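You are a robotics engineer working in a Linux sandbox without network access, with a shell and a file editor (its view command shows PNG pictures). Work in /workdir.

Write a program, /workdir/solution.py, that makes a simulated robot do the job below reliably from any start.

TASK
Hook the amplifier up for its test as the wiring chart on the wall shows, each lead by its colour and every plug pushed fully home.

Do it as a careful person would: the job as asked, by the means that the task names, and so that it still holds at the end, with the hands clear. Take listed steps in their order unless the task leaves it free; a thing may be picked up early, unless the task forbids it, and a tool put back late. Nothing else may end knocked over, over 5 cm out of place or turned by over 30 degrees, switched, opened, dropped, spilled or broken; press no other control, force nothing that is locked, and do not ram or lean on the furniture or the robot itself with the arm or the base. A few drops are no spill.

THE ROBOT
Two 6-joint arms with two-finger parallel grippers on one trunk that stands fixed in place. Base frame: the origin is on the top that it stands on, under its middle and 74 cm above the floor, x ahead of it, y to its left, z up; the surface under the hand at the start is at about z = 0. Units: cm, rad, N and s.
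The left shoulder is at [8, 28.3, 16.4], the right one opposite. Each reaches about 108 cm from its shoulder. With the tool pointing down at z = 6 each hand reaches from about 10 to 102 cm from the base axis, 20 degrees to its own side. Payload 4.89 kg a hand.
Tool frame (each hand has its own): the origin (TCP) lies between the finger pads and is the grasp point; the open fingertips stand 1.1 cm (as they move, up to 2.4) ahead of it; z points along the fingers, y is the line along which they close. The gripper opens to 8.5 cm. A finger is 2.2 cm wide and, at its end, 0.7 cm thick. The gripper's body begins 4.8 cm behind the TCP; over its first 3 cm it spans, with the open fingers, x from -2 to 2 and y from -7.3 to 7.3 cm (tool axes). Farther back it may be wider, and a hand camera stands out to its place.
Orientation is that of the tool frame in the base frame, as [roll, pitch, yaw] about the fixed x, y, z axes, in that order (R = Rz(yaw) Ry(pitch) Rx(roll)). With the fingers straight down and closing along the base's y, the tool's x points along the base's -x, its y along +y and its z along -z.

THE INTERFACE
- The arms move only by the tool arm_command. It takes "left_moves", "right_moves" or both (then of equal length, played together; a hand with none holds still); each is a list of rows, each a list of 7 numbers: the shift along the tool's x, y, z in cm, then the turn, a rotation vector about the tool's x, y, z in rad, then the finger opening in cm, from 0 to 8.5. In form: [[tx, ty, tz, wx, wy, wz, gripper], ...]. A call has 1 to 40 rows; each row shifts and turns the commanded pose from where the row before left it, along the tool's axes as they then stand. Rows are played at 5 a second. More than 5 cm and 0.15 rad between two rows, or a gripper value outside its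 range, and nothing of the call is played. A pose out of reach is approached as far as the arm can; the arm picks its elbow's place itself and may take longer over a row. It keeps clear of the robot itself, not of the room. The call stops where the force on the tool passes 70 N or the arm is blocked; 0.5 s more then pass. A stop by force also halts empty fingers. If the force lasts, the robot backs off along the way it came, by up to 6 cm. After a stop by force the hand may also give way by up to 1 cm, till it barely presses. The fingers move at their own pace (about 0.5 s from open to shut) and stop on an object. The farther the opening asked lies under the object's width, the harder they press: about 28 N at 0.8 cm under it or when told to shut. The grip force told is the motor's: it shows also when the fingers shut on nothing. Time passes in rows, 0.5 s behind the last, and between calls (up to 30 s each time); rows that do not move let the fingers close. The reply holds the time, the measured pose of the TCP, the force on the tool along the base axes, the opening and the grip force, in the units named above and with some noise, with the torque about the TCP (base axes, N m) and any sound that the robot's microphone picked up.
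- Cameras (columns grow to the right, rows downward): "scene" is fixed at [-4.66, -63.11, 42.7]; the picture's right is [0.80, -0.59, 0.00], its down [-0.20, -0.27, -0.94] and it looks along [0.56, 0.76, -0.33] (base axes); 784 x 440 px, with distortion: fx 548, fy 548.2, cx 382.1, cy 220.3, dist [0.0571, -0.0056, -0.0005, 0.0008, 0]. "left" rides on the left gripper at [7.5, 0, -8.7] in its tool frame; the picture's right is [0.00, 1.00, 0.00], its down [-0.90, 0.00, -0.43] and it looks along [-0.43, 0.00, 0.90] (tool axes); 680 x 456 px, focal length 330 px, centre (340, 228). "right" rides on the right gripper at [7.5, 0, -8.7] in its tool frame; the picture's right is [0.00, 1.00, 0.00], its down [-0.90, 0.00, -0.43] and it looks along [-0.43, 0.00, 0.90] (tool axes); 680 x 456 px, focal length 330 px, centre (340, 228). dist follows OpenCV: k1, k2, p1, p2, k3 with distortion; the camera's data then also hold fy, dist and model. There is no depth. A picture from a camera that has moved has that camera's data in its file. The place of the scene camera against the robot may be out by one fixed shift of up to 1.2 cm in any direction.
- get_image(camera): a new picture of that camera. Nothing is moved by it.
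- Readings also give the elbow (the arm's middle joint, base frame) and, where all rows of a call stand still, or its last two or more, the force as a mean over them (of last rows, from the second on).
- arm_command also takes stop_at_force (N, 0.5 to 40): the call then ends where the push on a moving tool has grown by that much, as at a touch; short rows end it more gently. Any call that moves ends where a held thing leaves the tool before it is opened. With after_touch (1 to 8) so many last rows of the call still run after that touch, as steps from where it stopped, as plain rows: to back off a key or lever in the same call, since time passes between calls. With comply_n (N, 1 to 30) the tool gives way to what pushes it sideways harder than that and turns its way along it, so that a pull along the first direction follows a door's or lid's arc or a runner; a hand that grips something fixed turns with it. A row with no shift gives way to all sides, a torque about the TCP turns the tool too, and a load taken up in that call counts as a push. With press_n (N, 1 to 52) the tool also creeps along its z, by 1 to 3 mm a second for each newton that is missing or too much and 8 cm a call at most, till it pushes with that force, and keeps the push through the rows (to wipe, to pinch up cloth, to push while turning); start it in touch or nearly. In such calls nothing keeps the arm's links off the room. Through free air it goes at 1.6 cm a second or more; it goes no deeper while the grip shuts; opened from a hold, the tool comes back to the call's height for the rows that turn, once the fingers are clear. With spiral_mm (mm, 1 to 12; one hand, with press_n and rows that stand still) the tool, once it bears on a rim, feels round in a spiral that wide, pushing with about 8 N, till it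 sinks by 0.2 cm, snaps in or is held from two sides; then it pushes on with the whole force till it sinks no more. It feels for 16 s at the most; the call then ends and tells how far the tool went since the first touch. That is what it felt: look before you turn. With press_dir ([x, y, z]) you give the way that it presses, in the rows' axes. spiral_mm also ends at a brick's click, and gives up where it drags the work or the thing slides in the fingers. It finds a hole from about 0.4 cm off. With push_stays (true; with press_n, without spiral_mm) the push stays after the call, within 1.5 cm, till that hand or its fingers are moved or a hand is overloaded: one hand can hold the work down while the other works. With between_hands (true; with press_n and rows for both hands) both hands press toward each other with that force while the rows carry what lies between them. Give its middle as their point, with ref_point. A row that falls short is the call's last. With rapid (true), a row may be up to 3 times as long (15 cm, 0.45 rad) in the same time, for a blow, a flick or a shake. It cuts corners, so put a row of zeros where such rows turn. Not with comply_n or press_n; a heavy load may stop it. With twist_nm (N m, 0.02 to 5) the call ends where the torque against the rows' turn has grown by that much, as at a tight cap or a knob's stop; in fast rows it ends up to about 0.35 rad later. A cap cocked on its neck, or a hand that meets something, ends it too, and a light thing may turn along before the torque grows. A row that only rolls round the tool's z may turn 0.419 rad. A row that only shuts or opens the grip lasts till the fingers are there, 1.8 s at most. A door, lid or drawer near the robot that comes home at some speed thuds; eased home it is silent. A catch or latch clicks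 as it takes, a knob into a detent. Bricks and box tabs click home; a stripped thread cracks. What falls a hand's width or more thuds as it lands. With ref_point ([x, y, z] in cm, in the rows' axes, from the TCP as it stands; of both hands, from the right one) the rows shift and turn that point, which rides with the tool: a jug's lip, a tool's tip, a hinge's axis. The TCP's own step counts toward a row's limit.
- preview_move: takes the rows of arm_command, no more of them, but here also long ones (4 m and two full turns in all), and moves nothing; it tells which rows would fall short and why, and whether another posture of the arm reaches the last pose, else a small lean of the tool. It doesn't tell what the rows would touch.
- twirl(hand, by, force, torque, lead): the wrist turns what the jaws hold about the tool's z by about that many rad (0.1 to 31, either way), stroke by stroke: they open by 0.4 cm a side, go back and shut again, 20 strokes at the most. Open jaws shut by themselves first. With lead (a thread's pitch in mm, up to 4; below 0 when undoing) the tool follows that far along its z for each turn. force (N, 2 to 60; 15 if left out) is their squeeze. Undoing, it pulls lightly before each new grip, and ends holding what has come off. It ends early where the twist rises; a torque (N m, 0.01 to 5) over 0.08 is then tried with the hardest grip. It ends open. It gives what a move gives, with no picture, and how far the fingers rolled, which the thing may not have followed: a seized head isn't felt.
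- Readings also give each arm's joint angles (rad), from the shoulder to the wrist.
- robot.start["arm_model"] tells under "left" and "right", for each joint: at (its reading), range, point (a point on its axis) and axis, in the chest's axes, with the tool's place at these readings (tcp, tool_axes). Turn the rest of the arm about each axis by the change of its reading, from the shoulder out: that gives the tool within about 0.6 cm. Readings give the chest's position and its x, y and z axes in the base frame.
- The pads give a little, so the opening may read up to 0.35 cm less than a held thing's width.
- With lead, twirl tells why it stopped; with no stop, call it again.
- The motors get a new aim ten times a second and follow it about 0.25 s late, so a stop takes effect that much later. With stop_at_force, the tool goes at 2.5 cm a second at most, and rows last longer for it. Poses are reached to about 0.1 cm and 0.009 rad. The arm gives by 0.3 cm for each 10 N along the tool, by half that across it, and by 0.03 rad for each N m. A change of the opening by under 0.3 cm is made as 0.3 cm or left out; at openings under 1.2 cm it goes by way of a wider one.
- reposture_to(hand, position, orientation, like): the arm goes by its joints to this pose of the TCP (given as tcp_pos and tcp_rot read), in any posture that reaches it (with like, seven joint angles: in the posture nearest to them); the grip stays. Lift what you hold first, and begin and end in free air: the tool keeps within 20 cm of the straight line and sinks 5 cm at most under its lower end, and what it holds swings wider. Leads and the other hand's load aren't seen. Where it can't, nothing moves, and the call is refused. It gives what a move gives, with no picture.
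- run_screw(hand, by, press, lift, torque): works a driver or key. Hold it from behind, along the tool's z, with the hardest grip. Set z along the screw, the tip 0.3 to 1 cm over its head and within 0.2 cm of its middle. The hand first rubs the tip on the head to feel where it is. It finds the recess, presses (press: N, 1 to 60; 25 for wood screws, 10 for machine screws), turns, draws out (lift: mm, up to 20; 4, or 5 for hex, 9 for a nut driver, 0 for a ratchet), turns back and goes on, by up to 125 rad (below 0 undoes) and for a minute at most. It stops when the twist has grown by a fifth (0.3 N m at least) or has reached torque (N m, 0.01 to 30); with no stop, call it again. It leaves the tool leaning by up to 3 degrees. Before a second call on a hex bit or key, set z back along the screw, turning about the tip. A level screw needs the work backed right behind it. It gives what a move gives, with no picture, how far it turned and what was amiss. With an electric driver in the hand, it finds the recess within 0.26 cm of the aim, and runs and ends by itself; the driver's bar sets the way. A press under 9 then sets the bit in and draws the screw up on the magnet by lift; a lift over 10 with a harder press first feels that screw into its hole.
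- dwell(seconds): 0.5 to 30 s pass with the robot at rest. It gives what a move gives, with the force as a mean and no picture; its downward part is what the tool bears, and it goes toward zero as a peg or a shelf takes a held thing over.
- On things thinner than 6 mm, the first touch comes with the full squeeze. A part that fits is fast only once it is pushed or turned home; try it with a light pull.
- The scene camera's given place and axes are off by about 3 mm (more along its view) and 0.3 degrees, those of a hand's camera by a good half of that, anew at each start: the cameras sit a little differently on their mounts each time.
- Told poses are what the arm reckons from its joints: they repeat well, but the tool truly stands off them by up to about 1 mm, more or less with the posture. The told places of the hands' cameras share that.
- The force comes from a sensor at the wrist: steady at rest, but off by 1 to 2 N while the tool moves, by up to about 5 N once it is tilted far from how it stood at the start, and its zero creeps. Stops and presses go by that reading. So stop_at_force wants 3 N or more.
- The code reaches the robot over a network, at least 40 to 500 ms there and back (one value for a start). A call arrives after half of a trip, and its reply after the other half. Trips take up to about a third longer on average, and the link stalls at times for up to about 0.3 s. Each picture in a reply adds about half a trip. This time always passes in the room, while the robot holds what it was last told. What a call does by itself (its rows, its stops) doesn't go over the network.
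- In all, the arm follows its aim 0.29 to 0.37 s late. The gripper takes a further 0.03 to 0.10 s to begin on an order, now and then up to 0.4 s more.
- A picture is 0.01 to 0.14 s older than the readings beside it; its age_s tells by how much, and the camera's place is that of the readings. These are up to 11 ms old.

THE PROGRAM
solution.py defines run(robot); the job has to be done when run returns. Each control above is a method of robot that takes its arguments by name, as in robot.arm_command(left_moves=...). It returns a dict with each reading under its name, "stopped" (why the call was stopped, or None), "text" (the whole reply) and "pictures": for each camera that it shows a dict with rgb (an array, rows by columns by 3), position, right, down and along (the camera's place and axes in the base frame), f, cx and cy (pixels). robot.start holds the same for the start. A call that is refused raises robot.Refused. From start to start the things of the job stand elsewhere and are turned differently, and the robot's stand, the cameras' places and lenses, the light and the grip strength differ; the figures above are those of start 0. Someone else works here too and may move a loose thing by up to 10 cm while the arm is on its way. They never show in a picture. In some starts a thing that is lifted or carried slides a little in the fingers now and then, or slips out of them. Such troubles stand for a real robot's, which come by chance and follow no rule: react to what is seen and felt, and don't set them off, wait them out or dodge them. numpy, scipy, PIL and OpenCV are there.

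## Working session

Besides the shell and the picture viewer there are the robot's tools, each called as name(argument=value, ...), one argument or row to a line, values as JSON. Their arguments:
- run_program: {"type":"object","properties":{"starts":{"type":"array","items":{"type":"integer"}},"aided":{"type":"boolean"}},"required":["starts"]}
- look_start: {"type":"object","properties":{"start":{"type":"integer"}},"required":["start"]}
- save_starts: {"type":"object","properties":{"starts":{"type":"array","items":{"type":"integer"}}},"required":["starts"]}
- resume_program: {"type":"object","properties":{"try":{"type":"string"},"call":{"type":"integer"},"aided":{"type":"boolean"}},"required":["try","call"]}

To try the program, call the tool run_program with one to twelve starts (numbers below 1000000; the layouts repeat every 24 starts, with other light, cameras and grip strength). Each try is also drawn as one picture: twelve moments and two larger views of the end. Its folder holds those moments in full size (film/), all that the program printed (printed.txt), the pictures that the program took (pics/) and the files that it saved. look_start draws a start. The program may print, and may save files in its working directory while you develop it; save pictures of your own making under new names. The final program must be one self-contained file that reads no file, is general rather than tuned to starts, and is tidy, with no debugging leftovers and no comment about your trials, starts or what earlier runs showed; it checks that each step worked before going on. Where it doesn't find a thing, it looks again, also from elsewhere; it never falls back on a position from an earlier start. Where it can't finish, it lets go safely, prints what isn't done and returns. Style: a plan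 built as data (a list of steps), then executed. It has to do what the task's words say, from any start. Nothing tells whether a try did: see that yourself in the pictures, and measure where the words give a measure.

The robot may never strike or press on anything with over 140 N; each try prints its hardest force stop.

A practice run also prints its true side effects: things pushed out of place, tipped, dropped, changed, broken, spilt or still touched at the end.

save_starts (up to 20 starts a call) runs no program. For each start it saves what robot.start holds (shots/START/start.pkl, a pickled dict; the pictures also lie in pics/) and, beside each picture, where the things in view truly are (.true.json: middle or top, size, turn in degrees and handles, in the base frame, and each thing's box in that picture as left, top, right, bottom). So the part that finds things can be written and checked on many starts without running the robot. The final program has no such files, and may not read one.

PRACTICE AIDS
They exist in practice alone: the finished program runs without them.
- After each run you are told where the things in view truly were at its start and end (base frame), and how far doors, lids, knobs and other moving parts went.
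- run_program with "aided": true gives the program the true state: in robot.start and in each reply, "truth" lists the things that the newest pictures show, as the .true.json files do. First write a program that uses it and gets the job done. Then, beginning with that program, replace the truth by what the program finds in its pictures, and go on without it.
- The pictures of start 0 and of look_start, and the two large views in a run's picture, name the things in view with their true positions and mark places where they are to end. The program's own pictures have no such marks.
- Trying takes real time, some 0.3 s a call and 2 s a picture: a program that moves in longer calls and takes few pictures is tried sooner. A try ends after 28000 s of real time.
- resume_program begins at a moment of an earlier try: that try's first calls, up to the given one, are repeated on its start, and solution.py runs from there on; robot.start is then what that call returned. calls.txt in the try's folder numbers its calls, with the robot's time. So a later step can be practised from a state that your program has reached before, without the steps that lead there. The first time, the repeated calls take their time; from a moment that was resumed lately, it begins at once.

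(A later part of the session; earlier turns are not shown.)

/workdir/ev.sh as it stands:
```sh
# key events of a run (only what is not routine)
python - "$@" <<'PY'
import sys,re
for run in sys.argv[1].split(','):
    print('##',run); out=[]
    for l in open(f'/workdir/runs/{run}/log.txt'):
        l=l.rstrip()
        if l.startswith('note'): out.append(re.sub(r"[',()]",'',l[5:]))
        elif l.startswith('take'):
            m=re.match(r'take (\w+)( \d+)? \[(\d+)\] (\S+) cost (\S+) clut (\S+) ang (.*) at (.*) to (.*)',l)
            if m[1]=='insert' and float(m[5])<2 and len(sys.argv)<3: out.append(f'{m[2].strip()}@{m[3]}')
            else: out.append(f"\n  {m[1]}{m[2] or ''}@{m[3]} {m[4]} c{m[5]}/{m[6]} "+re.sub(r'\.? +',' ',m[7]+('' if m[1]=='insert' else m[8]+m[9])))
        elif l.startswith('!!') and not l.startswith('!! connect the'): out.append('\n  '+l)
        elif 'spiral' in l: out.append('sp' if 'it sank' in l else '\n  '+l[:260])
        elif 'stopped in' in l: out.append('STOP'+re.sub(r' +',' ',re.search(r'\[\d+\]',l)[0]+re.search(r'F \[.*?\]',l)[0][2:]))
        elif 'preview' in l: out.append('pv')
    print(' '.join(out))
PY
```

```bash
cd /workdir; cat src/c_plugs.py src/c_plugs2.py; cat src/b_see.py
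```

```text
def profile(ahead, radius):
    """The radius of a plug's body, sleeve and cord, so far ahead of its front."""
    return np.interp(ahead + BODY, [-SLEEVE - 0.1, -SLEEVE + 0.1, -0.07, 0.07], [CORD_WIDTH / 2, 0.3, 0.42, radius])


@dataclass(eq=False)
class Plug:
    """A loose plug: the middle of its body's front end, and the way that it points."""
    colour: str
    front: np.ndarray
    heading: float
    score: float
    bench: object           # the map in which it was seen

    def points(self, ahead):
        """Points of its axis, so far ahead of its front."""
        return self.front + np.multiply.outer(ahead, level(self.heading))

    @property
    def middle(self):
        return self.points(-BODY / 2)

    @cached_property
    def course(self):
        """Points 0.5 cm apart from the plug's middle along its cord, as far as that can be followed."""
        like = cv2.GaussianBlur(self.bench.likeness[self.colour], (0, 0), 1.2)
        course, heading = list(self.points(-BODY / 2 - np.arange(6) * 0.5)), self.heading + np.pi
        bends = np.linspace(-0.3, 0.3, 31)
        while len(course) < 50:
            arcs = course[-1] + np.cumsum(0.5 * level(heading + np.outer(bends, np.arange(1, 6))), 1)
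            fit = self.bench.at(like, arcs) @ [0.3, 0.25, 0.2, 0.15, 0.1] - 0.4 * bends ** 2
            if fit.max() < 0.2:
                break
            course.append(arcs[np.argmax(fit), 0])
            heading += bends[np.argmax(fit)]
        return np.array(course)

    @cached_property
    def surroundings(self):
        """The map of all that lies about, apart from this plug and the near part of its cord."""
        bench, (radius, pin) = self.bench, PLUGS[self.colour]
        own = bench.stroke(self.points([-0.4, 0.4 - BODY]), 2 * radius + 0.7) | bench.stroke(self.course, 1.1)
        metal = bench.stroke(self.points([0.0, pin]), 1.3)
        layers = [like * ~(own & (name == self.colour) | metal & (name in ("white", "black")))
                  for name, like in bench.likeness.items()]
        return np.max(layers + [0.15 * ~bench.seen], 0)


class BenchMap:
    """A view laid flat at some height over the bench: how much each spot looks like each lead."""
    STEP = 0.08

    def __init__(self, view, room, height=0.7):
        self.view, self.height = view, height
        self.corner = np.array([12.0, max(view.eye[1] - 30, room.wall - ROW_LENGTH - 8)])
        points = plane(np.arange(self.corner[0], room.face - 0.2, self.STEP),
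                       np.arange(self.corner[1], min(view.eye[1] + 30, room.wall - 1), self.STEP), height)
        self.seen = view.sees(points)
        colours = cv2.GaussianBlur(view.colours(points), (0, 0), 0.8)
        wood = np.where(self.seen[::8, ::8, None], colours[::8, ::8], np.median(colours[self.seen], 0))
        wood = cv2.resize(ndimage.median_filter(wood, (13, 13, 1)), colours.shape[1::-1])
        light, red, yellow = tones(colours, wood)
        cool, grey = -red - yellow, ramp(np.hypot(red, yellow), 0.65, 0.45)
        blue = ramp(cool, 0.55, 0.95) * ramp(-yellow, 0.2, 0.4)
        green = ramp(-red, 0.35, 0.65) * ramp(yellow, -0.15, 0.1)
        grey *= 1 - ndimage.maximum_filter(np.maximum(blue, green), 7)      # their blurred edges look grey
        likeness = {"blue": blue, "green": green, "red": ramp(red, 0.3, 0.6),
                    "yellow": ramp(yellow, 0.35, 0.7) * ramp(red, -0.6, -0.35),
                    "white": ramp(light, 0.2, 0.5) * ramp(cool, 0.04, 0.16) * grey,
                    "black": ramp(-ndimage.grey_opening(light, 9), 0.15, 0.45) * ramp(cool, 0.06, 0.2) * grey}
        self.likeness = {name: like * self.seen for name, like in likeness.items()}
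        self.covered = np.max(list(self.likeness.values()), 0)

    def at(self, layer, points, outside=0.0):
        where = (points[..., :2] - self.corner) / self.STEP
        return ndimage.map_coordinates(layer, np.moveaxis(where, -1, 0), order=1, cval=outside)

    def stroke(self, points, width):
        """The spots within a broad line through the points."""
        cells = np.round((points[:, :2] - self.corner) / self.STEP).astype(np.int32)[:, ::-1].copy()
        blank = np.zeros(self.seen.shape, np.uint8)
        return cv2.polylines(blank, [cells], False, 1, round(width / self.STEP)) > 0

    def clutter(self, layer, places, headings, length, width):
        """The area (cm2) that a layer covers in oblongs round the places; their sides count by half."""
        along, across = grid(np.arange(-length / 2, length / 2, 0.2) + 0.1,
                             np.arange(-width / 2 - 0.3, width / 2 + 0.3, 0.1) + 0.05).T
        headings = np.asarray(headings)[..., None]
        points = (places[..., None, :] + along[:, None] * level(headings)
                  + across[:, None] * level(headings + np.pi / 2))
        return 0.02 * self.at(layer, points, 0.15) @ ramp(np.abs(across) - width / 2, 0.3, -0.3)

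    def match(self, colour, guesses):
        """How well a plug's shape fits at each guess (x, y of the body's middle, and heading)."""
        radius, pin = PLUGS[colour]
        ahead, aside = grid(np.arange(-5.4, pin + 1.4, 0.16), np.arange(-1.2, 1.21, 0.12)).T
        outside = np.maximum(np.abs(aside) - profile(ahead, radius), ahead)
        inner = ramp(outside, 0.06, -0.06)
        metal = (ahead > 0) & (ahead < pin + 0.2) & (np.abs(aside) < 0.3) & (colour in ("white", "black"))
        rim = (1 - inner) * ((outside < 0.45) | (ahead > 0) & (np.abs(aside) < 0.4)) * ~metal
        ahead, aside, inner, rim = np.array([ahead, aside, inner, rim])[:, inner + rim > 0]
        cos, sin = np.cos(guesses[:, 2:]), np.sin(guesses[:, 2:])
        ahead = ahead + BODY / 2
        points = guesses[:, None, :2] + np.stack([ahead * cos - aside * sin, ahead * sin + aside * cos], -1)
        own = self.at(self.likeness[colour], points)
        covered = self.at(self.covered, points)
        return ((0.7 * own + 0.8 * covered - 0.5) @ inner - own @ rim) / inner.sum()

    def plugs(self, colour):
        """What looks like plugs of a colour, the clearest first."""
        blobs = cv2.GaussianBlur(self.likeness[colour], (0, 0), 0.5 / self.STEP)
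        peaks = np.argwhere((blobs == ndimage.maximum_filter(blobs, 15)) & (blobs > 0.3))
        found = []
        for seed in peaks[np.argsort(-blobs[tuple(peaks.T)])][:10] * self.STEP + self.corner:
            heading, slide = grid(np.arange(0, 2 * np.pi, np.pi / 15), np.arange(-1.2, 1.3, 0.3)).T
            guesses = np.column_stack([seed + slide[:, None] * level(heading)[:, :2], heading])
            for size in (0.2, 0.1, 0.05, 0.025, 0.0):
                scores = self.match(colour, guesses) - 0.15 * ramp(np.cos(guesses[:, 2]), 0, -0.7)
                guesses = guesses[np.argmax(scores)] + grid(*[[-1, 0, 1]] * 2, [-0.5, 0, 0.5]) * size
            x, y, heading = guesses[0]
            front, eye = np.array([x, y, self.height]) + BODY / 2 * level(heading), self.view.eye
            front = eye + (front - eye) * (eye[2] - PLUGS[colour][0]) / (eye[2] - self.height)
            found.append(Plug(colour, front, wrapped(heading), scores.max(), self))
        plugs = []
        for plug in sorted(found, key=lambda plug: -plug.score):
            if plug.score > 0.1 and all(nearest(other.points(np.arange(-6, 1.1, 0.5)), plug.middle) > 0.9
                                        for other in plugs):
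                plugs.append(plug)
        return plugs

    def standoff(self, colour, socket):
        """How far a plug stands off its socket, told by its shoulder; None if no plug is seen there."""
        radius, pin = PLUGS[colour]
        xs, gaps = np.arange(-BODY - pin - 2.5, -0.9, 0.04), np.arange(-0.4, pin, 0.04)
        widths = 0.05 * self.at(self.likeness[colour], socket + plane(xs, np.arange(-1.1, 1.11, 0.05), 0.0)).sum(1)
        ahead = xs + gaps[:, None]
        used = (ahead > -BODY - SLEEVE - 0.7) & (ahead < -0.9)
        excess = widths - 2 * profile(ahead, radius)
        excess -= np.clip(np.average(excess, 1, used), -0.15, 0.25)[:, None]
        misfit = np.average(np.abs(excess), 1, used)
        return gaps[np.argmin(misfit)] if misfit.min() < 0.15 else None

    def shows(self, plug, inset=0.0):
        """Whether a plug's place is in sight, and from steeply enough above."""
        eye = self.view.eye
        return (self.view.sees(plug.points([0.5 + inset, -BODY - SLEEVE - inset])).all()
                and abs(plug.middle[1] - eye[1]) < 0.62 * eye[2] - inset)


# ---------------------------------------------------------------- choosing what to do

@dataclass
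class Hold:
    """A way to take a plug, or its cord, and to leave it elsewhere."""
    plug: Plug
    take: np.ndarray            # the pose at which the fingers shut
    opening: float              # of the fingers till then
    width: float                # of what they shut on
    front: np.ndarray           # the front of the plug's body in the tool frame
    cost: float
    leave: np.ndarray = None    # the pose at which they open

    def outline(self):
        """The gripper with the plug's pin."""
        tip = self.front + PLUGS[self.plug.colour][1] * np.array([-np.cos(self.take[4]), 0, np.sin(self.take[4])])
        return np.vstack([hand_outline(self.width), tip])


def cheapest(holds):
    return sorted(holds, key=lambda hold: hold.cost)


def raised(pose, outline, extra=0.0):
    """The pose moved straight up to the height of travel."""
    lowest = placed(outline, pose)[..., 2].min(-1)
    return shifted(pose, np.multiply.outer(np.maximum(TRAVEL_HEIGHT + 0.5 + extra - lowest, 0), [0, 0, 1]))


def tightness(room, poses, outline):
    """The cost of coming down to each pose: 0 with ample room, endless without any."""
    spare = np.minimum(room.margin(poses, outline), room.margin(raised(poses, outline), outline))
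    return np.where(spare > 0, 1.5 * ramp(spare, 1, 0), np.inf)


def astride(places, angles, outline):
    """Poses with the fingertips just over the bench on both sides of the places, and the places' tool z."""
    poses = poses_with(np.zeros(3), places, angles)
    along = tool_axes(poses)[:, :, 2]
    depth = (placed(outline, poses)[..., 2].min(1) - TIP_HEIGHT) / along[:, 2]
    return shifted(poses, -depth[:, None] * along), depth


def in_the_way(plug, room, places, headings, opening):
    """The cost of what else the fingers would meet; near the housings cords hang high, where they are wider."""
    near, wide = (plug.bench.clutter(plug.surroundings, places, headings, PAD + 0.3, opening + fingers)
                  for fingers in (1.4, 3.0))
    return 7 * near + 2 * (wide - near) * ramp(places[..., 0], room.face - 12, room.face - 8)


def holds_on(plug, room):
    """The ways in which the arm can take a plug, the best first."""
    holds = []
    for askew in (0.0, 0.2, -0.2, 0.4, -0.4, 0.6, -0.6, 0.8, -0.8):
        if sum(hold.cost < 0.5 + 3 * askew ** 2 and hold.take[4] > 0 for hold in holds) < 3:
            holds += holds_askew(plug, room, askew)
    return cheapest(holds)


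def holds_askew(plug, room, askew):
    """Holds with the hand turned against the plug; the shutting fingers turn it straight."""
    width, heading = 2 * PLUGS[plug.colour][0], wrapped(plug.heading + askew)
    opening = width / np.cos(askew) + PAD * np.tan(abs(askew)) + SLACK
    outline = hand_outline(opening)
    tilt, roll, back = grid(np.arange(-8, 9) * 0.085, np.arange(-1, 4) * 0.075, [1.5, 1.85, 2.2]).T
    poses, depth = astride(plug.points(-back), np.column_stack([heading + 0 * tilt, tilt, roll]), outline)
    fronts = np.column_stack([-back * np.cos(tilt), 0 * back, depth + back * np.sin(tilt)])
    body = back[:, None] - np.arange(0.05, BODY, 0.1)
    on_pads = ((np.abs(body * np.cos(tilt[:, None])) < PAD / 2)
               & (depth[:, None] + body * np.sin(tilt[:, None]) < fingertip(width) - 0.12))
    pinched = 0.1 * on_pads.sum(1)
    cost = (3 * askew ** 2 + 3 * (tilt - 0.1) ** 2 + 12 * roll ** 2 + 0.8 * (PAD - pinched) + 0.5 * abs(back - 1.85)
            + in_the_way(plug, room, plug.points(-back), heading, opening))
    usable = pinched >= 0.5
    cost[usable] += tightness(room, poses[usable], outline)
    return [Hold(plug, poses[i], opening, width, fronts[i], cost[i]) for i in np.flatnonzero(usable & (cost < np.inf))]


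def into_socket(holds, room, socket):
    """Those of the holds that can bring the plug into a socket, the best first."""
    rolls = np.arange(0, 0.62, 0.06)
    fitting, tried = [], {}
    for hold in holds[:400]:
        key = tuple(hold.front.round(1))
        if key not in tried:
            outline = hand_outline(hold.width + SLACK)
            home = poses_with(hold.front, room.sockets[socket], grid([0], [hold.take[4]], rolls))
            before = shifted(home, [-PLUGS[hold.plug.colour][1] - 1, 0, 0])
            cost = np.maximum(tightness(room, home, outline), tightness(room, before, outline)) + rolls
            tried[key] = home[np.argmin(cost)], cost.min()
        home, cost = tried[key]
        if cost < np.inf:
            fitting.append(replace(hold, leave=home, cost=hold.cost + cost))
    return cheapest(fitting)


def loops(room, sockets):
    """Likely courses of a lead that is seated in two sockets: leaning left, even and leaning right."""
    left, right = room.sockets[sockets] - [BODY + SLEEVE, 0, 0]
    share, reach = np.linspace(0, 1, 60), np.arange(3.0, 40.0, 0.5)[:, None]
    y = left[1] + (right[1] - left[1]) * share ** 2 * (3 - 2 * share)
    plugs = np.vstack([end + np.outer(np.arange(BODY + SLEEVE), [1, 0, 0]) for end in (left, right)])
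    courses = []
    for lean in (-1.2, 0.0, 1.2):
        x = left[0] - 3 * reach * share * (1 - share) * (1 + lean * (share - 0.5))
        lengths = np.hypot(np.diff(x), np.diff(y)).sum(1)
        courses.append(np.vstack([plugs, np.column_stack([x[np.argmin(abs(lengths - CORD))], y, 0 * y])]))
    return np.array(courses)


def chance_covered(middles, courses):
    """How likely a lead on one of these courses would bar the fingers from plugs at these places."""
    apart = (np.asarray(middles)[..., None, None, :2] - courses[..., :2]) * [0.8, 1.0]
    return ramp(np.linalg.norm(apart, axis=-1).min(-1), 3.0, 1.9).mean(-1)


def place_costs(plug, room, middles, headings):
    """How awkward it would be to take the plug from each of these places."""
    crowded = plug.bench.clutter(plug.surroundings, middles, headings, 4.5, 5.4)
    angles = np.column_stack([headings, np.full((len(headings), 2), [0.17, 0.0])])
    outline = hand_outline(2 * PLUGS[plug.colour][0] + SLACK)
    spare = room.margin(poses_with([0, 0, fingertip(2.0) - 0.4], middles, angles), outline)
    return 2.0 * crowded + 5 * ramp(spare, 1, -2) + 0.5 * np.abs(headings)


def onto_bench(holds, room, unwelcome):
    """Those of the holds that can lay the plug in a free and handy place, the best first."""
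    if not holds:
        return []
    plug = holds[0].plug
    x, y, heading = grid(np.arange(room.face - 22, room.face - PLUGS[plug.colour][1] - 2.8),
                         plug.middle[1] + np.arange(-14, 14.1, 0.7), np.array([0, 0.6]) * plug.heading).T
    middles = np.column_stack([x, y, np.full(len(x), plug.middle[2])])
    way = np.linalg.norm(middles - plug.middle, axis=1)
    merit = place_costs(plug, room, middles, heading) + unwelcome(middles) + 0.1 * way + 2 * (way < 2)
    spots = np.argsort(merit)[:25]
    fitting = []
    for hold in holds[:12]:
        angles = np.column_stack([heading[spots], np.full((len(spots), 2), [hold.take[4], 0])])
        laid = poses_with(hold.front, middles[spots] + BODY / 2 * level(heading[spots]) + [0, 0, 0.1], angles)
        cost = merit[spots] + tightness(room, laid, hand_outline(hold.width + SLACK))
        if cost.min() < np.inf:
            fitting.append(replace(hold, leave=laid[np.argmin(cost)], cost=hold.cost + cost.min()))
    return cheapest(fitting)


def by_the_cord(plug, room, unwelcome):
    """Ways to draw a plug to a free place by its cord, the best first."""
    course, opening = plug.course, CORD_WIDTH + SLACK
    outline = hand_outline(opening)
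    holds = []
    for index in range(8, min(len(course) - 1, 36), 2):
        place = course[index] * [1, 1, 0] + [0, 0, CORD_WIDTH / 2]
        away = bearing(course[index + 1] - course[index - 1])
        askew, flip, tilt, roll = grid([-0.6, -0.3, 0, 0.3, 0.6], [0, np.pi], [-0.2, 0, 0.2, 0.4], [0, 0.1]).T
        headings = wrapped(away + flip + askew)
        poses, _ = astride(place, np.column_stack([headings, tilt, roll]), outline)
        cost = (2 * askew ** 2 + 3 * tilt ** 2 + 4 * roll + 0.3 * np.abs(headings) + tightness(room, poses, outline)
                + in_the_way(plug, room, place, headings, opening))
        take, cost = poses[np.argmin(cost)], cost.min() + 0.03 * index
        for swing in np.arange(-0.8, 0.9, 0.4) if cost < np.inf else ():
            # The plug runs along its cord's course, and then along the hand's.
            pulls = np.arange(0.5, 15.1, 0.5)[:, None] * level(away + swing)
            track = np.vstack([course[:index + 1], course[index] + pulls])
            steps = np.arange(5, len(pulls), 2)
            leave = shifted(np.tile(take, (len(steps), 1)), pulls[steps] + [0, 0, 0.7])
            total = (place_costs(plug, room, track[steps], bearing(track[steps - 2] - track[steps + 2]))
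                     + np.maximum.accumulate(tightness(room, leave, outline))
                     + unwelcome(track[steps]) + 0.05 * steps + 1.0 * abs(swing))
            if total.min() < np.inf:
                holds.append(Hold(plug, take, opening, CORD_WIDTH, None, cost + total.min(), leave[np.argmin(total)]))
    return cheapest(holds)
# ---------------------------------------------------------------- seeing

class View:
    """A hand camera's picture, with the camera's place corrected by the mount's shift and turn."""

    def __init__(self, picture, mount):
        self.picture = picture
        self.rgb = picture["rgb"]
        told = np.column_stack([picture["right"], picture["down"], picture["along"]])
        self.eye = np.asarray(picture["position"]) + told @ mount[:3]
        self.axes = told @ Rotation.from_rotvec(mount[3:]).as_matrix()
        self.centre = np.array([picture["cx"], picture["cy"]]) - 0.5

    def pixels(self, points):
        seen = (points - self.eye) @ self.axes
        return self.centre + self.picture["f"] * seen[..., :2] / np.maximum(seen[..., 2:], 0.1)

    def sees(self, points):
        u, v = np.moveaxis(self.pixels(points), -1, 0)
        return (u > 1) & (u < self.rgb.shape[1] - 2) & (v > 1) & (v < FREE_ROWS)

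    def colours(self, points):
        """The picture's colours at a rows by columns array of points."""
        where = self.pixels(points).astype(np.float32)
        return cv2.remap(self.rgb.astype(np.float32), where, None, cv2.INTER_LINEAR,
                         borderMode=cv2.BORDER_REPLICATE)


def tones(colours, ground):
    """Brightness, red over green and green over blue, as log ratios to the ground's colour."""
    red, green, blue = np.moveaxis(np.log(colours + 4) - np.log(ground + 4), -1, 0)
    return (red + green + blue) / 3, red - green, green - blue


def ramp(value, low, high):
    return np.clip((value - low) / (high - low), 0, 1)


def bench_ends(view, axis):
    """Where the bare bench ends, ahead of the camera (axis 0) or to its left (axis 1); or None."""
    step = 0.1
    xs = view.eye[0] + np.arange(-4, 3 if axis else 32, step)
    ys = view.eye[1] + np.arange(-12, 36 if axis else 6, step)
    points = plane(xs, ys, 0.0)
    colours = cv2.GaussianBlur(view.colours(points), (0, 0), 1.5)
    near = view.sees(points) & (np.linalg.norm(points[..., :2] - view.eye[:2], axis=-1) < 8)
    light, red, yellow = tones(colours, np.median(colours[near], 0))
    cooler = np.median(-red - yellow + 0.1 * ramp(np.abs(light), 0.35, 0.6), 1 - axis)
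    beyond = ndimage.binary_opening(ndimage.median_filter(cooler, 9) > 0.08, np.ones(40))
    places = (xs, ys)[axis]
    ends = places[beyond & (places > view.eye[axis])]
    return ends[0] if len(ends) else None


def find_rings(view, face, wall):
    """Centres of the sockets' light rings in a view, as points on the plane x = face."""
    step = 0.06
    ys, zs = np.arange(wall - ROW_LENGTH - 10, wall, step), np.arange(0.5, 7.5, step)
    points = plane(face, ys, zs)
    radius = np.hypot(*np.mgrid[-21:22, -21:22]) * step
    ring = (radius > RING_RADII[0]) & (radius < RING_RADII[1])
    ring = cv2.GaussianBlur(ring.astype(np.float32), (0, 0), 1.5)
    match = cv2.matchTemplate(view.colours(points).mean(-1), ring, cv2.TM_CCOEFF_NORMED)
    whole = ndimage.minimum_filter(view.sees(points), 43)[21:-21, 21:-21]
    peaks = (match == ndimage.maximum_filter(match, 41)) & (match > 0.72) & whole
    centres = []
    for i, j in np.argwhere(peaks[1:-1, 1:-1]) + 1:
        fine = [0.5 * (a - c) / (a - 2 * b + c) for a, b, c in (match[i - 1:i + 2, j], match[i, j - 1:j + 2])]
        centres.append([face, ys[i + 21] + fine[0] * step, zs[j + 21] + fine[1] * step])
    return np.array(centres).reshape(-1, 3)


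def fit_sockets(views, face, wall):
    """The sockets' centres and the camera's mount, from several views of the rings; or None."""
    sightings = []
    for index, view in enumerate(views):
        rings = find_rings(view, face, wall)
        if len(rings) >= 2:
            rings = rings[np.abs(rings[:, 2] - np.median(rings[:, 2])) < 0.6]
            sightings += [(ring[1], index, *view.pixels(ring)) for ring in rings]
    if not sightings:
        return None
    sightings = np.array(sorted(sightings, reverse=True))
    groups = np.split(sightings, np.flatnonzero(-np.diff(sightings[:, 0]) > 1.8) + 1)
    groups = [group for group in groups if len(group) >= 2]
    if len(groups) != len(SOCKETS):
        return None
    socket = np.concatenate([np.full(len(group), i) for i, group in enumerate(groups)])
    sightings = np.vstack(groups)

    def centres(values):
        x, slant, z, ys = values[6], values[7], values[8], values[9:]
        return np.column_stack([x + slant * (ys - ys.mean()), ys, np.full(len(ys), z)])

    def misses(values):
        where = centres(values)[socket]
        out = [values[:3] / 0.4, values[3:6] / 0.008]
        for index, view in enumerate(views):
            mine = sightings[:, 1] == index
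            out.append((View(view.picture, values[:6]).pixels(where[mine]) - sightings[mine, 2:]).ravel())
        return np.concatenate(out)

    guess = np.concatenate([np.zeros(6), [face, 0.0, RING_HEIGHT], [group[:, 0].mean() for group in groups]])
    fit = least_squares(misses, guess, loss="soft_l1", x_scale="jac")
    if np.median(np.abs(fit.fun)) > 1.0:
        return None
    return centres(fit.x), fit.x[:6]


def chart_lines(view, x, middle):
    """The colour of the line that leaves each socket of the chart, from left to right; or None."""
    step = 0.1
    points = plane(x, np.arange(middle + 45, middle - 45, -step), np.arange(50, 15, -step))
    colours, seen = view.colours(points).transpose(1, 0, 2), view.sees(points).T
    shade = np.log(colours.mean(-1) + 4) - np.log(np.percentile(colours.mean(-1)[seen], 70) + 4)
    boxes = ndimage.binary_opening((shade < -0.35) & seen, np.ones((7, 13)))
    widths = boxes.sum(1)
    if widths.max() < 20 / step:
        return None
    band = np.flatnonzero(widths > 0.4 * widths.max())
    columns = np.flatnonzero(boxes[band].any(0))
    inside = slice(columns[0], columns[-1])
    votes = []
    for row in range(band[-1], band[-1] + int(5 / step)):
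        strip = ndimage.gaussian_filter1d(colours[row:row + 8, inside].mean(0), 1.2, axis=0)
        light, red, yellow = tones(strip, ndimage.percentile_filter(strip, 70, (61, 1)))
        inked = ndimage.binary_closing(np.hypot(red, yellow) - light > 0.07, np.ones(6))
        middles = [(line.start + line.stop) // 2 for (line,) in ndimage.find_objects(ndimage.label(inked)[0])]
        names = [ink_name(light[at], red[at], yellow[at]) for at in middles]
        if sorted(names) == sorted(2 * list(PLUGS)):
            votes.append(tuple(names))
    best = max(set(votes), key=votes.count, default=None)
    return best if votes.count(best) >= 3 else None


def ink_name(light, red, yellow):
    """The name of a line's colour on white paper."""
    if np.hypot(red, yellow) < 0.15 + 0.1 * abs(light):
        return "black" if light < -0.55 else "white"
    hues = {"red": 0, "yellow": 80, "green": 160, "blue": 230}
    return min(hues, key=lambda name: abs(wrapped(np.arctan2(yellow, red) - np.radians(hues[name]))))
```

run_program(
  starts=[12,14,15,22,1,2],
)

```text
start 12: the program ran to its end; ended at 712 s after 455 calls; force stops 0; side effects: none; picture: runs/014_start12/film.png
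truly, at the start (base frame, cm): blue patch lead middle [24.4, 21.5, 0.3]; blue plug middle [32.9, 28.9, 0.8], turned 111.0 degrees; blue plug middle [36.9, 25.3, 0.8], turned 118.0 degrees; white patch lead middle [25.2, 46.9, 0.3]; white plug middle [36.5, 48.9, 0.6], turned 88.0 degrees; white plug middle [36.3, 44.1, 0.6], turned 88.0 degrees; red patch lead middle [18.3, 12.6, 0.3]; red plug middle [29.3, 10.7, 0.6], turned 70.0 degrees; red plug middle [28.1, 6.4, 0.6], turned 68.0 degrees; black patch lead middle [22.0, 18.1, 0.6]; black plug middle [34.0, 19.8, 0.7], turned 89.0 degrees; black plug middle [31.8, 14.8, 0.6], turned 90.0 degrees; yellow patch lead middle [23.9, -21.1, 0.3]; yellow plug middle [32.7, -13.8, 0.6], turned 117.0 degrees; yellow plug middle [34.9, -18.1, 0.6], turned 117.0 degrees; green patch lead middle [23.1, -10.0, 0.3]
truly, at the end (base frame, cm): blue patch lead middle [31.1, 37.2, 2.1]; blue plug middle [41.9, 27.5, 4.0], turned 90.0 degrees; white patch lead middle [31.2, 32.9, 1.9]; white plug middle [41.2, 22.7, 4.0], turned 90.0 degrees; red patch lead middle [30.5, 26.2, 2.0]; red plug middle [41.1, 17.9, 3.9], turned 90.0 degrees; black patch lead middle [31.7, 4.3, 4.0]; black plug middle [40.9, 13.1, 3.9], turned -91.0 degrees; black plug middle [41.0, -3.9, 4.0], turned -91.0 degrees; yellow patch lead middle [31.3, -2.3, 1.8]; yellow plug middle [41.2, 8.3, 4.0], turned 91.0 degrees; yellow plug middle [41.2, -12.9, 4.0], turned 90.0 degrees; green patch lead middle [32.1, -9.3, 2.2]; green plug middle [42.0, 3.5, 4.0], turned 90.0 degrees; green plug middle [42.0, -22.3, 4.0], turned 90.0 degrees; supply leaflet middle [60.0, -72.5, 22.1], turned -90.0 degrees
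All six leads are connected and every plug is home.
real 1092

start 14: the program ran to its end; ended at 970 s after 592 calls; force stops 0; side effects: none; picture: runs/014_start14/film.png
truly, at the start (base frame, cm): blue patch lead middle [26.1, 37.2, 0.3]; blue plug middle [38.1, 34.8, 0.8], turned 67.0 degrees; blue plug middle [36.2, 30.4, 0.8], turned 67.0 degrees; white patch lead middle [30.2, 50.5, 1.8]; white plug middle [40.0, 48.9, 0.6], turned 64.0 degrees; white plug middle [37.9, 44.5, 0.6], turned 64.0 degrees; red patch lead middle [27.0, 5.0, 0.3]; red plug middle [38.3, 6.8, 0.6], turned 87.0 degrees; red plug middle [38.0, 2.0, 0.6], turned 87.0 degrees; black patch lead middle [25.3, 22.6, 0.3]; black plug middle [36.3, 20.4, 0.6], turned 66.0 degrees; black plug middle [34.3, 16.1, 0.6], turned 66.0 degrees; yellow patch lead middle [29.9, -15.3, 0.3]; yellow plug middle [41.3, -15.2, 0.6], turned 78.0 degrees; yellow plug middle [40.3, -19.9, 0.6], turned 78.0 degrees; green patch lead middle [27.2, -6.4, 0.3]
truly, at the end (base frame, cm): blue patch lead middle [36.1, 37.7, 2.0]; blue plug middle [47.0, 27.5, 4.0], turned 90.0 degrees; white patch lead middle [44.5, 35.9, 3.5]; white plug middle [46.1, 22.7, 4.0], turned 90.0 degrees; red patch lead middle [35.8, 24.8, 1.9]; red plug middle [46.2, 17.9, 3.9], turned 90.0 degrees; black patch lead middle [35.7, 4.6, 2.0]; black plug middle [45.9, 13.1, 3.9], turned 91.0 degrees; black plug middle [45.9, -3.9, 4.0], turned 89.0 degrees; yellow patch lead middle [36.2, -2.2, 2.2]; yellow plug middle [46.2, 8.3, 4.0], turned 91.0 degrees; yellow plug middle [46.2, -12.9, 4.0], turned 89.0 degrees; green patch lead middle [39.9, -9.1, 3.5]; green plug middle [47.0, -22.3, 4.0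], turned 90.0 degrees; green plug middle [47.0, 3.5, 4.0], turned 91.0 degrees; rocker block middle [41.4, -38.0, 1.0], turned -94.0 degrees
connect black - the pin did not find the hole
connect black - the pin did not find the hole
connect black - the pin did not find the hole
connect blue - the lead is caught
All six leads are connected and every plug is home.
real 1667

start 15: the program ran to its end; ended at 1354 s after 1011 calls; force stops 11, the hardest at 111 N; side effects: none; picture: runs/014_start15/film.png
truly, at the start (base frame, cm): blue patch lead middle [24.0, 29.2, 0.3]; blue plug middle [35.9, 32.0, 0.8], turned 92.0 degrees; blue plug middle [36.0, 27.2, 0.8], turned 92.0 degrees; white patch lead middle [25.3, 43.9, 0.3]; white plug middle [35.1, 49.6, 0.6], turned 108.0 degrees; white plug middle [36.6, 45.1, 0.6], turned 108.0 degrees; red patch lead middle [23.4, 11.9, 0.4]; red plug middle [34.2, 13.6, 0.6], turned 86.0 degrees; red plug middle [34.8, 9.1, 0.6], turned 86.0 degrees; black patch lead middle [26.7, 18.9, 0.4]; black plug middle [37.5, 22.0, 0.6], turned 94.0 degrees; black plug middle [37.8, 17.3, 0.6], turned 94.0 degrees; yellow patch lead middle [23.2, -24.2, 0.3]; yellow plug middle [31.1, -15.9, 0.6], turned 124.0 degrees; yellow plug middle [33.8, -19.9, 0.6], turned 124.0 degrees; green patch lead middle [19.9, -7.0, 0.3]
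truly, at the end (base frame, cm): blue patch lead middle [31.8, 36.7, 3.0]; blue plug middle [41.8, 27.5, 4.0], turned -90.0 degrees; blue plug middle [42.0, 47.7, 4.0], turned 90.0 degrees; white patch lead middle [36.4, 29.6, 4.1]; white plug middle [41.2, 39.3, 4.0], turned 90.0 degrees; white plug middle [41.2, 22.8, 4.0], turned 88.0 degrees; red patch lead middle [31.5, 25.1, 4.4]; red plug middle [41.2, 34.3, 4.0], turned 90.0 degrees; red plug middle [41.1, 17.9, 4.0], turned 90.0 degrees; black patch lead middle [31.6, 4.4, 3.8]; black plug middle [40.8, -3.8, 4.0], turned 88.0 degrees; black plug middle [40.9, 13.0, 4.0], turned 92.0 degrees; yellow patch lead middle [31.3, -2.5, 1.7]; yellow plug middle [41.2, 8.3, 4.0], turned 91.0 degrees; yellow plug middle [41.2, -12.9, 4.0], turned 89.0 degrees; green patch lead middle [32.2, -9.3, 2.2]
connect black - the fingers did not shut on the plug alone
connect black - the pin did not find the hole
connect black - the pin did not find the hole
connect black - the pin did not find the hole
connect white - something is in the fingers' way
connect blue - the lead is caught
Not done: no plug is fully home in SPK L
real 2392

start 22: the program ran to its end; ended at 670 s after 450 calls; force stops 0; side effects: none; picture: runs/014_start22/film.png
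truly, at the start (base frame, cm): blue patch lead middle [24.7, 35.2, 0.3]; blue plug middle [35.9, 40.1, 0.8], turned 102.0 degrees; blue plug middle [36.9, 35.5, 0.8], turned 102.0 degrees; white patch lead middle [21.3, 55.3, 0.3]; white plug middle [32.9, 54.1, 0.6], turned 64.0 degrees; white plug middle [30.8, 49.8, 0.6], turned 64.0 degrees; red patch lead middle [20.6, 13.3, 0.5]; red plug middle [32.0, 14.7, 0.6], turned 92.0 degrees; red plug middle [31.3, 10.7, 0.6], turned 85.0 degrees; black patch lead middle [22.2, 17.2, 0.3]; black plug middle [29.8, 24.8, 0.6], turned 121.0 degrees; black plug middle [33.2, 20.9, 0.6], turned 119.0 degrees; yellow patch lead middle [22.5, -4.0, 0.5]; yellow plug middle [32.9, -8.5, 0.6], turned 59.0 degrees; yellow plug middle [30.4, -12.2, 0.6], turned 56.0 degrees; green patch lead middle [22.1, -1.4, 0.4]
truly, at the end (base frame, cm): blue patch lead middle [31.1, 42.1, 2.1]; blue plug middle [42.0, 32.5, 4.0], turned 90.0 degrees; white patch lead middle [30.6, 35.9, 1.9]; white plug middle [41.2, 27.7, 4.0], turned 89.0 degrees; red patch lead middle [31.1, 29.8, 3.3]; red plug middle [41.2, 22.9, 4.0], turned 90.0 degrees; black patch lead middle [30.7, 9.7, 2.0]; black plug middle [41.0, 18.1, 4.0], turned 91.0 degrees; black plug middle [41.0, 1.1, 4.0], turned 89.0 degrees; yellow patch lead middle [31.8, 2.6, 2.8]; yellow plug middle [41.2, -7.9, 4.0], turned -90.0 degrees; yellow plug middle [41.2, 13.3, 4.0], turned 90.0 degrees; green patch lead middle [32.4, -3.9, 2.1]; green plug middle [42.0, 8.5, 4.0], turned 90.0 degrees; green plug middle [42.0, -17.3, 4.0], turned 90.0 degrees; supply leaflet middle [60.0, -67.5, 22.1], turned -90.0 degrees
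connect red - a red plug is not where it was
All six leads are connected and every plug is home.
real 1103

start 1: the program ran to its end; ended at 940 s after 515 calls; force stops 0; side effects: none; picture: runs/014_start1/film.png
truly, at the start (base frame, cm): blue patch lead middle [29.6, 47.9, 0.3]; blue plug middle [41.1, 43.9, 0.8], turned 59.0 degrees; blue plug middle [38.7, 39.7, 0.8], turned 59.0 degrees; white patch lead middle [24.5, 58.5, 0.3]; white plug middle [35.9, 57.6, 0.6], turned 73.0 degrees; white plug middle [34.4, 53.0, 0.6], turned 73.0 degrees; red patch lead middle [31.1, 19.2, 0.3]; red plug middle [42.2, 16.6, 0.6], turned 65.0 degrees; red plug middle [40.1, 12.2, 0.6], turned 65.0 degrees; black patch lead middle [31.3, 29.7, 0.3]; black plug middle [42.0, 33.1, 0.6], turned 95.0 degrees; black plug middle [42.4, 28.3, 0.6], turned 95.0 degrees; yellow patch lead middle [30.9, -9.1, 0.3]; yellow plug middle [40.3, -2.6, 0.6], turned 112.0 degrees; yellow plug middle [42.2, -7.1, 0.6], turned 112.0 degrees; green patch lead middle [24.8, 6.6, 0.3]
truly, at the end (base frame, cm): blue patch lead middle [36.3, 46.5, 1.9]; blue plug middle [47.0, 57.7, 4.0], turned 90.0 degrees; blue plug middle [47.0, 37.5, 4.0], turned 90.0 degrees; white patch lead middle [36.3, 43.4, 2.1]; white plug middle [46.2, 49.3, 4.0], turned 90.0 degrees; white plug middle [46.2, 32.7, 4.0], turned 89.0 degrees; red patch lead middle [35.7, 35.9, 2.0]; red plug middle [46.2, 44.3, 4.0], turned 90.0 degrees; red plug middle [46.2, 27.9, 4.0], turned 91.0 degrees; black patch lead middle [35.7, 14.7, 1.9]; black plug middle [46.0, 23.1, 4.0], turned 90.0 degrees; black plug middle [46.0, 6.1, 4.0], turned 89.0 degrees; yellow patch lead middle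 [36.4, 7.0, 2.4]; yellow plug middle [46.2, 18.3, 4.0], turned 90.0 degrees; yellow plug middle [46.2, -2.9, 4.0], turned 90.0 degrees; green patch lead middle [37.3, 0.9, 1.9]
All six leads are connected and every plug is home.
real 1329

start 2: the program ran to its end; ended at 713 s after 416 calls; force stops 0; side effects: none; picture: runs/014_start2/film.png
truly, at the start (base frame, cm): blue patch lead middle [29.0, 40.5, 0.3]; blue plug middle [41.2, 39.8, 0.8], turned 75.0 degrees; blue plug middle [40.0, 35.2, 0.8], turned 75.0 degrees; white patch lead middle [31.4, 53.6, 0.3]; white plug middle [42.0, 49.5, 0.6], turned 56.0 degrees; white plug middle [39.3, 45.5, 0.6], turned 56.0 degrees; red patch lead middle [27.2, 16.9, 0.3]; red plug middle [38.0, 13.2, 0.6], turned 58.0 degrees; red plug middle [35.5, 9.1, 0.6], turned 57.0 degrees; black patch lead middle [25.8, 27.3, 0.3]; black plug middle [36.7, 29.5, 0.6], turned 92.0 degrees; black plug middle [36.8, 24.7, 0.6], turned 91.0 degrees; yellow patch lead middle [19.5, -7.3, 0.3]; yellow plug middle [30.9, -7.1, 0.6], turned 79.0 degrees; yellow plug middle [30.0, -11.8, 0.6], turned 79.0 degrees; green patch lead middle [27.8, 0.5, 0.3]
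truly, at the end (base frame, cm): blue patch lead middle [36.2, 41.6, 1.9]; blue plug middle [47.0, 32.5, 4.0], turned 90.0 degrees; white patch lead middle [36.3, 38.3, 2.0]; white plug middle [46.2, 27.7, 4.0], turned 89.0 degrees; red patch lead middle [35.8, 29.9, 2.3]; red plug middle [46.2, 22.9, 4.0], turned 90.0 degrees; black patch lead middle [35.9, 10.6, 2.0]; black plug middle [45.9, 18.2, 4.0], turned 89.0 degrees; black plug middle [46.0, 1.1, 4.0], turned 89.0 degrees; yellow patch lead middle [36.2, 2.9, 2.3]; yellow plug middle [46.2, 13.3, 4.0], turned 90.0 degrees; yellow plug middle [46.2, -7.9, 4.0], turned 90.0 degrees; green patch lead middle [37.8, -4.4, 2.4]; green plug middle [47.0, 8.5, 4.0], turned 90.0 degrees; green plug middle [47.0, -17.3, 4.0], turned 90.0 degrees; rocker block middle [41.4, -33.0, 1.0], turned -94.0 degrees
connect black - the pin did not find the hole
connect black - something is in the fingers' way
connect red - a red plug is not where it was
All six leads are connected and every plug is home.
real 1119
```

```bash
cd /workdir; sh ev.sh 014_start12,014_start14,014_start15,014_start22,014_start1,014_start2
```

```text
## 014_start12
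order white blue red yellow green black 
  aside@47 blue(37.3,25.6,28;0.85) c0.9/0.00 [28 5 0.][35.6 24.6][35.8 15.8] 
  insert 4@61 white(37.6,44.1,-1;0.84) c2.7/0.02 [10 10 9.] sp 
  insert 1@83 white(36.9,48.2,59;0.80) c2.2/0.01 [71 19 0.] sp 0@112 sp 3@135 sp 
  aside@191 black(33.8,19.4,40;0.76) c1.2/0.00 [40 -5 0.][32.5 18.3][24.1 17 ] 2@206 sp 5@223 sp 7@255 sp 10@276 sp 8@303 sp 11@329 sp 
  aside@360 black(27.0,14.6,-17;0.71) c1.4/0.22 [-17 0 0.][25.5 15.1][25.3 13 ] STOP[364][-1.0, -0.5, 0.2] 9@375 sp press 9 6@418 sp inspect missing []
## 014_start14
order black white blue red yellow green 
  aside@47 green(39.7,-3.4,2;0.84) c0.9/0.00 [2 5 0.][37.7 -3.5][41 0.] 9@61 sp 6@82 
    [92] t=152 (37) n=5 {'press_n': 8, 'spiral_mm': 7} [44.97 13.11  5.91] F [-9.8, 4.7, 3.9] o 1.19  left_mean force: [-6.35, 0.45, 0.68] the left tool went since the first touch: [0.31, 0.02, -0.08] 
  !! enter the pin did not find the hole 
  !! insert the pin did not find the hole 6@102 
    [113] t=207 (40) n=5 {'press_n': 8, 'spiral_mm': 7} [45.04 13.21  5.84] F [-6.9, -4.7, -4.5] o 1.19  left_mean force: [-6.08, -0.63, 0.98] the left tool went since the first touch: [0.36, 0.1, -0.14] 
  !! enter the pin did not find the hole 
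  !! insert the pin did not find the hole 6@123 
    [133] t=262 (38) n=5 {'press_n': 8, 'spiral_mm': 7} [45.01 13.2   5.77] F [-5.9, -7.0, -8.7] o 1.19  left_mean force: [-6.28, -0.31, 0.77] the left tool went since the first touch: [0.35, 0.12, -0.15] 
  !! enter the pin did not find the hole 
  !! insert the pin did not find the hole 6@143 sp 
  insert 4@174 white(39.1,43.9,-26;0.84) c5.4/0.04 [20 15 9.] sp 1@203 sp 
  drag@234 blue(38.6,34.6,-23;0.65) c1.9/0.61 [-26 -11 0.][34.1 36.6][31.4 37.9] 3@245 sp 0@273 STOP[277][0.4, -0.1, 3.6] STOP[282][0.9, -4.9, -0.8] STOP[284][1.1, -3.6, -5.9] STOP[286][1.8, -5.5, -8.0] STOP[290][1.0, -6.0, -3.8] 
  !! carry the lead is caught 
  !! insert the lead is caught 
  drag@300 blue(40.1,38.1,30;0.75) c1.5/0.77 [30 0 0.][35.4 35.4][31.1 32.8] 0@312 sp 2@345 sp 5@368 sp 7@402 sp 10@424 sp 
  drag@451 green(42.8,-2.0,-11;0.84) c2.5/0.69 [-19 0 0.][35.5 -0.4][28.9 1.8] STOP[458][3.2, -2.3, 0.0] 8@466 sp 
  aside@491 green(42.5,-2.2,-25;0.85) c7.5/0.89 [-37 5 0.][40.7 -1.3][37 -5.7] STOP[498][-1.0, -0.4, -0.3] 11@506 sp inspect missing [1] press 1 inspect missing []
## 014_start15
order red yellow green black white blue 
  aside@47 blue(36.2,32.1,2;0.85) c0.7/0.00 [2 5 0.][34.2 32 ][35.7 30.6] 
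  aside@62 black(39.1,17.5,4;0.77) c0.4/0.00 [4 5 0.][37.1 17.4][37.7 14.6] 
  drag@76 red(35.1,13.5,-6;0.80) c4.7/1.09 [-22 -11 0.][24.4 15.4][21.6 16.5] 
  drag@88 red(32.4,14.2,-8;0.79) c7.3/1.10 [ 1 -11 0.][23.7 16 ][20.8 16.8] 
  insert 2@100 red(30.0,16.1,-5;0.78) c7.7/1.00 [ 6 10 0.] sp 5@123 sp 7@155 sp 10@179 sp 8@211 sp 11@236 sp 
  insert 9@298 black(41.4,26.7,16;0.61) c2.7/0.54 [-18 15 0.] 
  !! insert the fingers did not shut on the plug alone 
  drag@335 black(39.7,31.6,63;0.51) c2.1/0.24 [45 0 0.][34.9 23.5][27.8 16.5] STOP[346][9.5, 7.0, -15.5] STOP[348][8.7, 7.8, -22.8] STOP[350][-1.7, -0.4, -23.8] STOP[352][3.3, 11.9, -19.8] STOP[354][0.5, 7.3, -23.7] STOP[356][3.9, 9.6, -21.5] STOP[358][5.3, 9.8, -19.3] STOP[360][9.8, 6.4, -28.5] STOP[362][6.3, 13.9, -25.0] STOP[364][7.0, 15.7, -16.2] STOP[366][5.4, 12.0, -19.2] 9@372 sp 
  insert 6@395 black(39.3,13.1,44;0.76) c2.1/0.00 [44 10 -4.] 
    [405] t=568 (36) n=5 {'press_n': 8, 'spiral_mm': 7} [39.57 13.32  6.37] F [-5.1, -14.0, -9.8] o 1.15  left_mean force: [-5.77, -0.77, 0.48] the left tool went since the first touch: [0.17, 0.16, 0.25] 
  !! enter the pin did not find the hole 
  !! insert the pin did not find the hole 6@415 
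    [425] t=615 (33) n=5 {'press_n': 8, 'spiral_mm': 7} [39.69 13.19  6.55] F [-5.8, 13.3, -0.4] o 1.15  left_mean force: [-6.25, 0.34, 0.92] the left tool went since the first touch: [0.32, -0.05, 0.5] 
  !! enter the pin did not find the hole 
  !! insert the pin did not find the hole 6@435 sp press 6 
  aside@499 black(37.1,12.2,56;0.72) c2.9/0.00 [90 0 -4.][35.7 10.4][33.5 11 ] 6@513 
    [524] t=763 (33) n=5 {'press_n': 8, 'spiral_mm': 7} [39.75 13.05  6.13] F [-5.0, 13.7, 5.4] o 1.2  left_mean force: [-6.23, -0.38, 0.68] the left tool went since the first touch: [0.16, -0.1, 0.12] 
  !! enter the pin did not find the hole 
  !! insert the pin did not find the hole 6@534 sp press 6 
  insert 4@602 white(37.6,45.5,19;0.84) c2.5/0.03 [42 15 4.] sp 
  insert 1@625 white(35.3,49.4,64;0.81) c2.6/0.00 [75 19 0.] 
  !! insert something is in the fingers' way 
  !! connect something is in the fingers' way 
  drag@634 white(35.2,49.3,64;0.80) c3.4/0.01 [61 11 6.][32.4 43 ][31.7 36 ] 1@645 sp 
  drag@673 blue(36.5,31.6,16;0.76) c3.9/1.15 [12 0 0.][29.3 29.7][25.5 23.8] STOP[679][4.9, 1.2, 0.5] 
  aside@684 blue(33.3,26.3,17;0.80) c9.2/1.05 [17 5 0.][31.7 25.8][31 20.3] STOP[688][0.5, 0.3, 1.5] STOP[694][0.0, 0.7, 3.8] 0@699 STOP[708][4.7, -5.6, -2.1] STOP[710][3.4, -4.8, -3.9] STOP[712][5.6, -6.9, -6.7] STOP[716][3.6, -7.3, -4.5] 
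  !! carry the lead is caught 
  !! insert the lead is caught 0@729 sp 3@754 sp press 3 inspect missing [3] press 3 inspect missing [3] press 3 inspect missing [3] press 3 inspect missing [3]
## 014_start22
order green black white blue red yellow 
  aside@47 yellow(31.3,-12.9,-35;0.80) c0.5/0.00 [-35 5 0.][ 29.7 -11.8][ 24.7 -13.5] 8@61 sp 11@88 sp 
  aside@122 red(33.2,14.7,2;0.82) c0.4/0.00 [2 5 0.][31.2 14.6][34.7 14 ] 9@137 sp 6@160 sp 4@191 sp 1@214 sp 0@245 sp 3@270 sp 2@303 sp 
  !! close_look a red plug is not where it was 
  !! connect a red plug is not where it was 
  drag@331 red(39.4,8.5,-48;0.79) c1.2/0.21 [-44 0 0.][35.7 12.5][32.8 15.3] 5@342 sp 7@375 sp 
  aside@397 yellow(36.3,-19.6,-64;0.81) c3.2/0.24 [-110 -5 4.][ 35.5 -18.4][ 33.4 -19 ] 10@411 sp inspect missing []
## 014_start1
order green black white blue red yellow 
  aside@47 red(41.2,11.7,-25;0.82) c1.0/0.00 [-25 10 0.][39.2 12.7][41.5 2.5] 8@61 sp 11@85 sp 9@119 sp 6@140 sp 4@170 sp 1@191 sp 0@224 sp 
  drag@249 blue(41.5,38.3,-29;0.82) c3.2/0.48 [-24 0 0.][32.2 43 ][28.4 53.4] 3@263 sp 
  drag@294 red(44.1,16.4,9;0.82) c0.8/0.00 [9 0 0.][38.7 15.6][33.7 14.8] 2@305 sp 
  drag@329 red(37.5,8.1,-85;0.81) c2.1/0.81 [-84 0 0.][37 14.5][36.2 21.4] 5@341 sp press 5 7@414 sp 10@435 sp press 10 10@473 sp inspect missing []
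## 014_start2
order green black white blue red yellow 8@47 sp 11@72 sp 9@106 
    [116] t=184 (43) n=5 {'press_n': 8, 'spiral_mm': 7} [45.03  1.36  5.92] F [-10.7, 1.0, 0.9] o 1.19  left_mean force: [-6.33, -0.74, 0.05] the left tool went since the first touch: [0.45, 0.14, -0.14] 
  !! enter the pin did not find the hole 
  !! insert the pin did not find the hole 9@126 STOP[130][0.2, -1.0, 2.1] 
  !! insert something is in the fingers' way 
  !! connect something is in the fingers' way 
  drag@135 black(38.2,25.3,8;0.79) c1.5/0.01 [12 0 0.][32.8 24.5][25.9 23.1] 9@146 sp 
  insert 6@167 black(35.9,27.4,69;0.73) c2.8/0.00 [69 10 0.] sp 4@193 sp 1@215 sp 0@241 sp 
  insert 3@266 blue(41.5,34.3,-24;0.82) c2.9/0.20 [10 15 -4.] sp 2@300 sp 
  !! close_look a red plug is not where it was 
  !! connect a red plug is not where it was 
  insert 5@326 red(42.7,8.3,-61;0.80) c2.4/0.00 [-73 10 4.] sp 7@356 sp 10@378 sp inspect missing []
```

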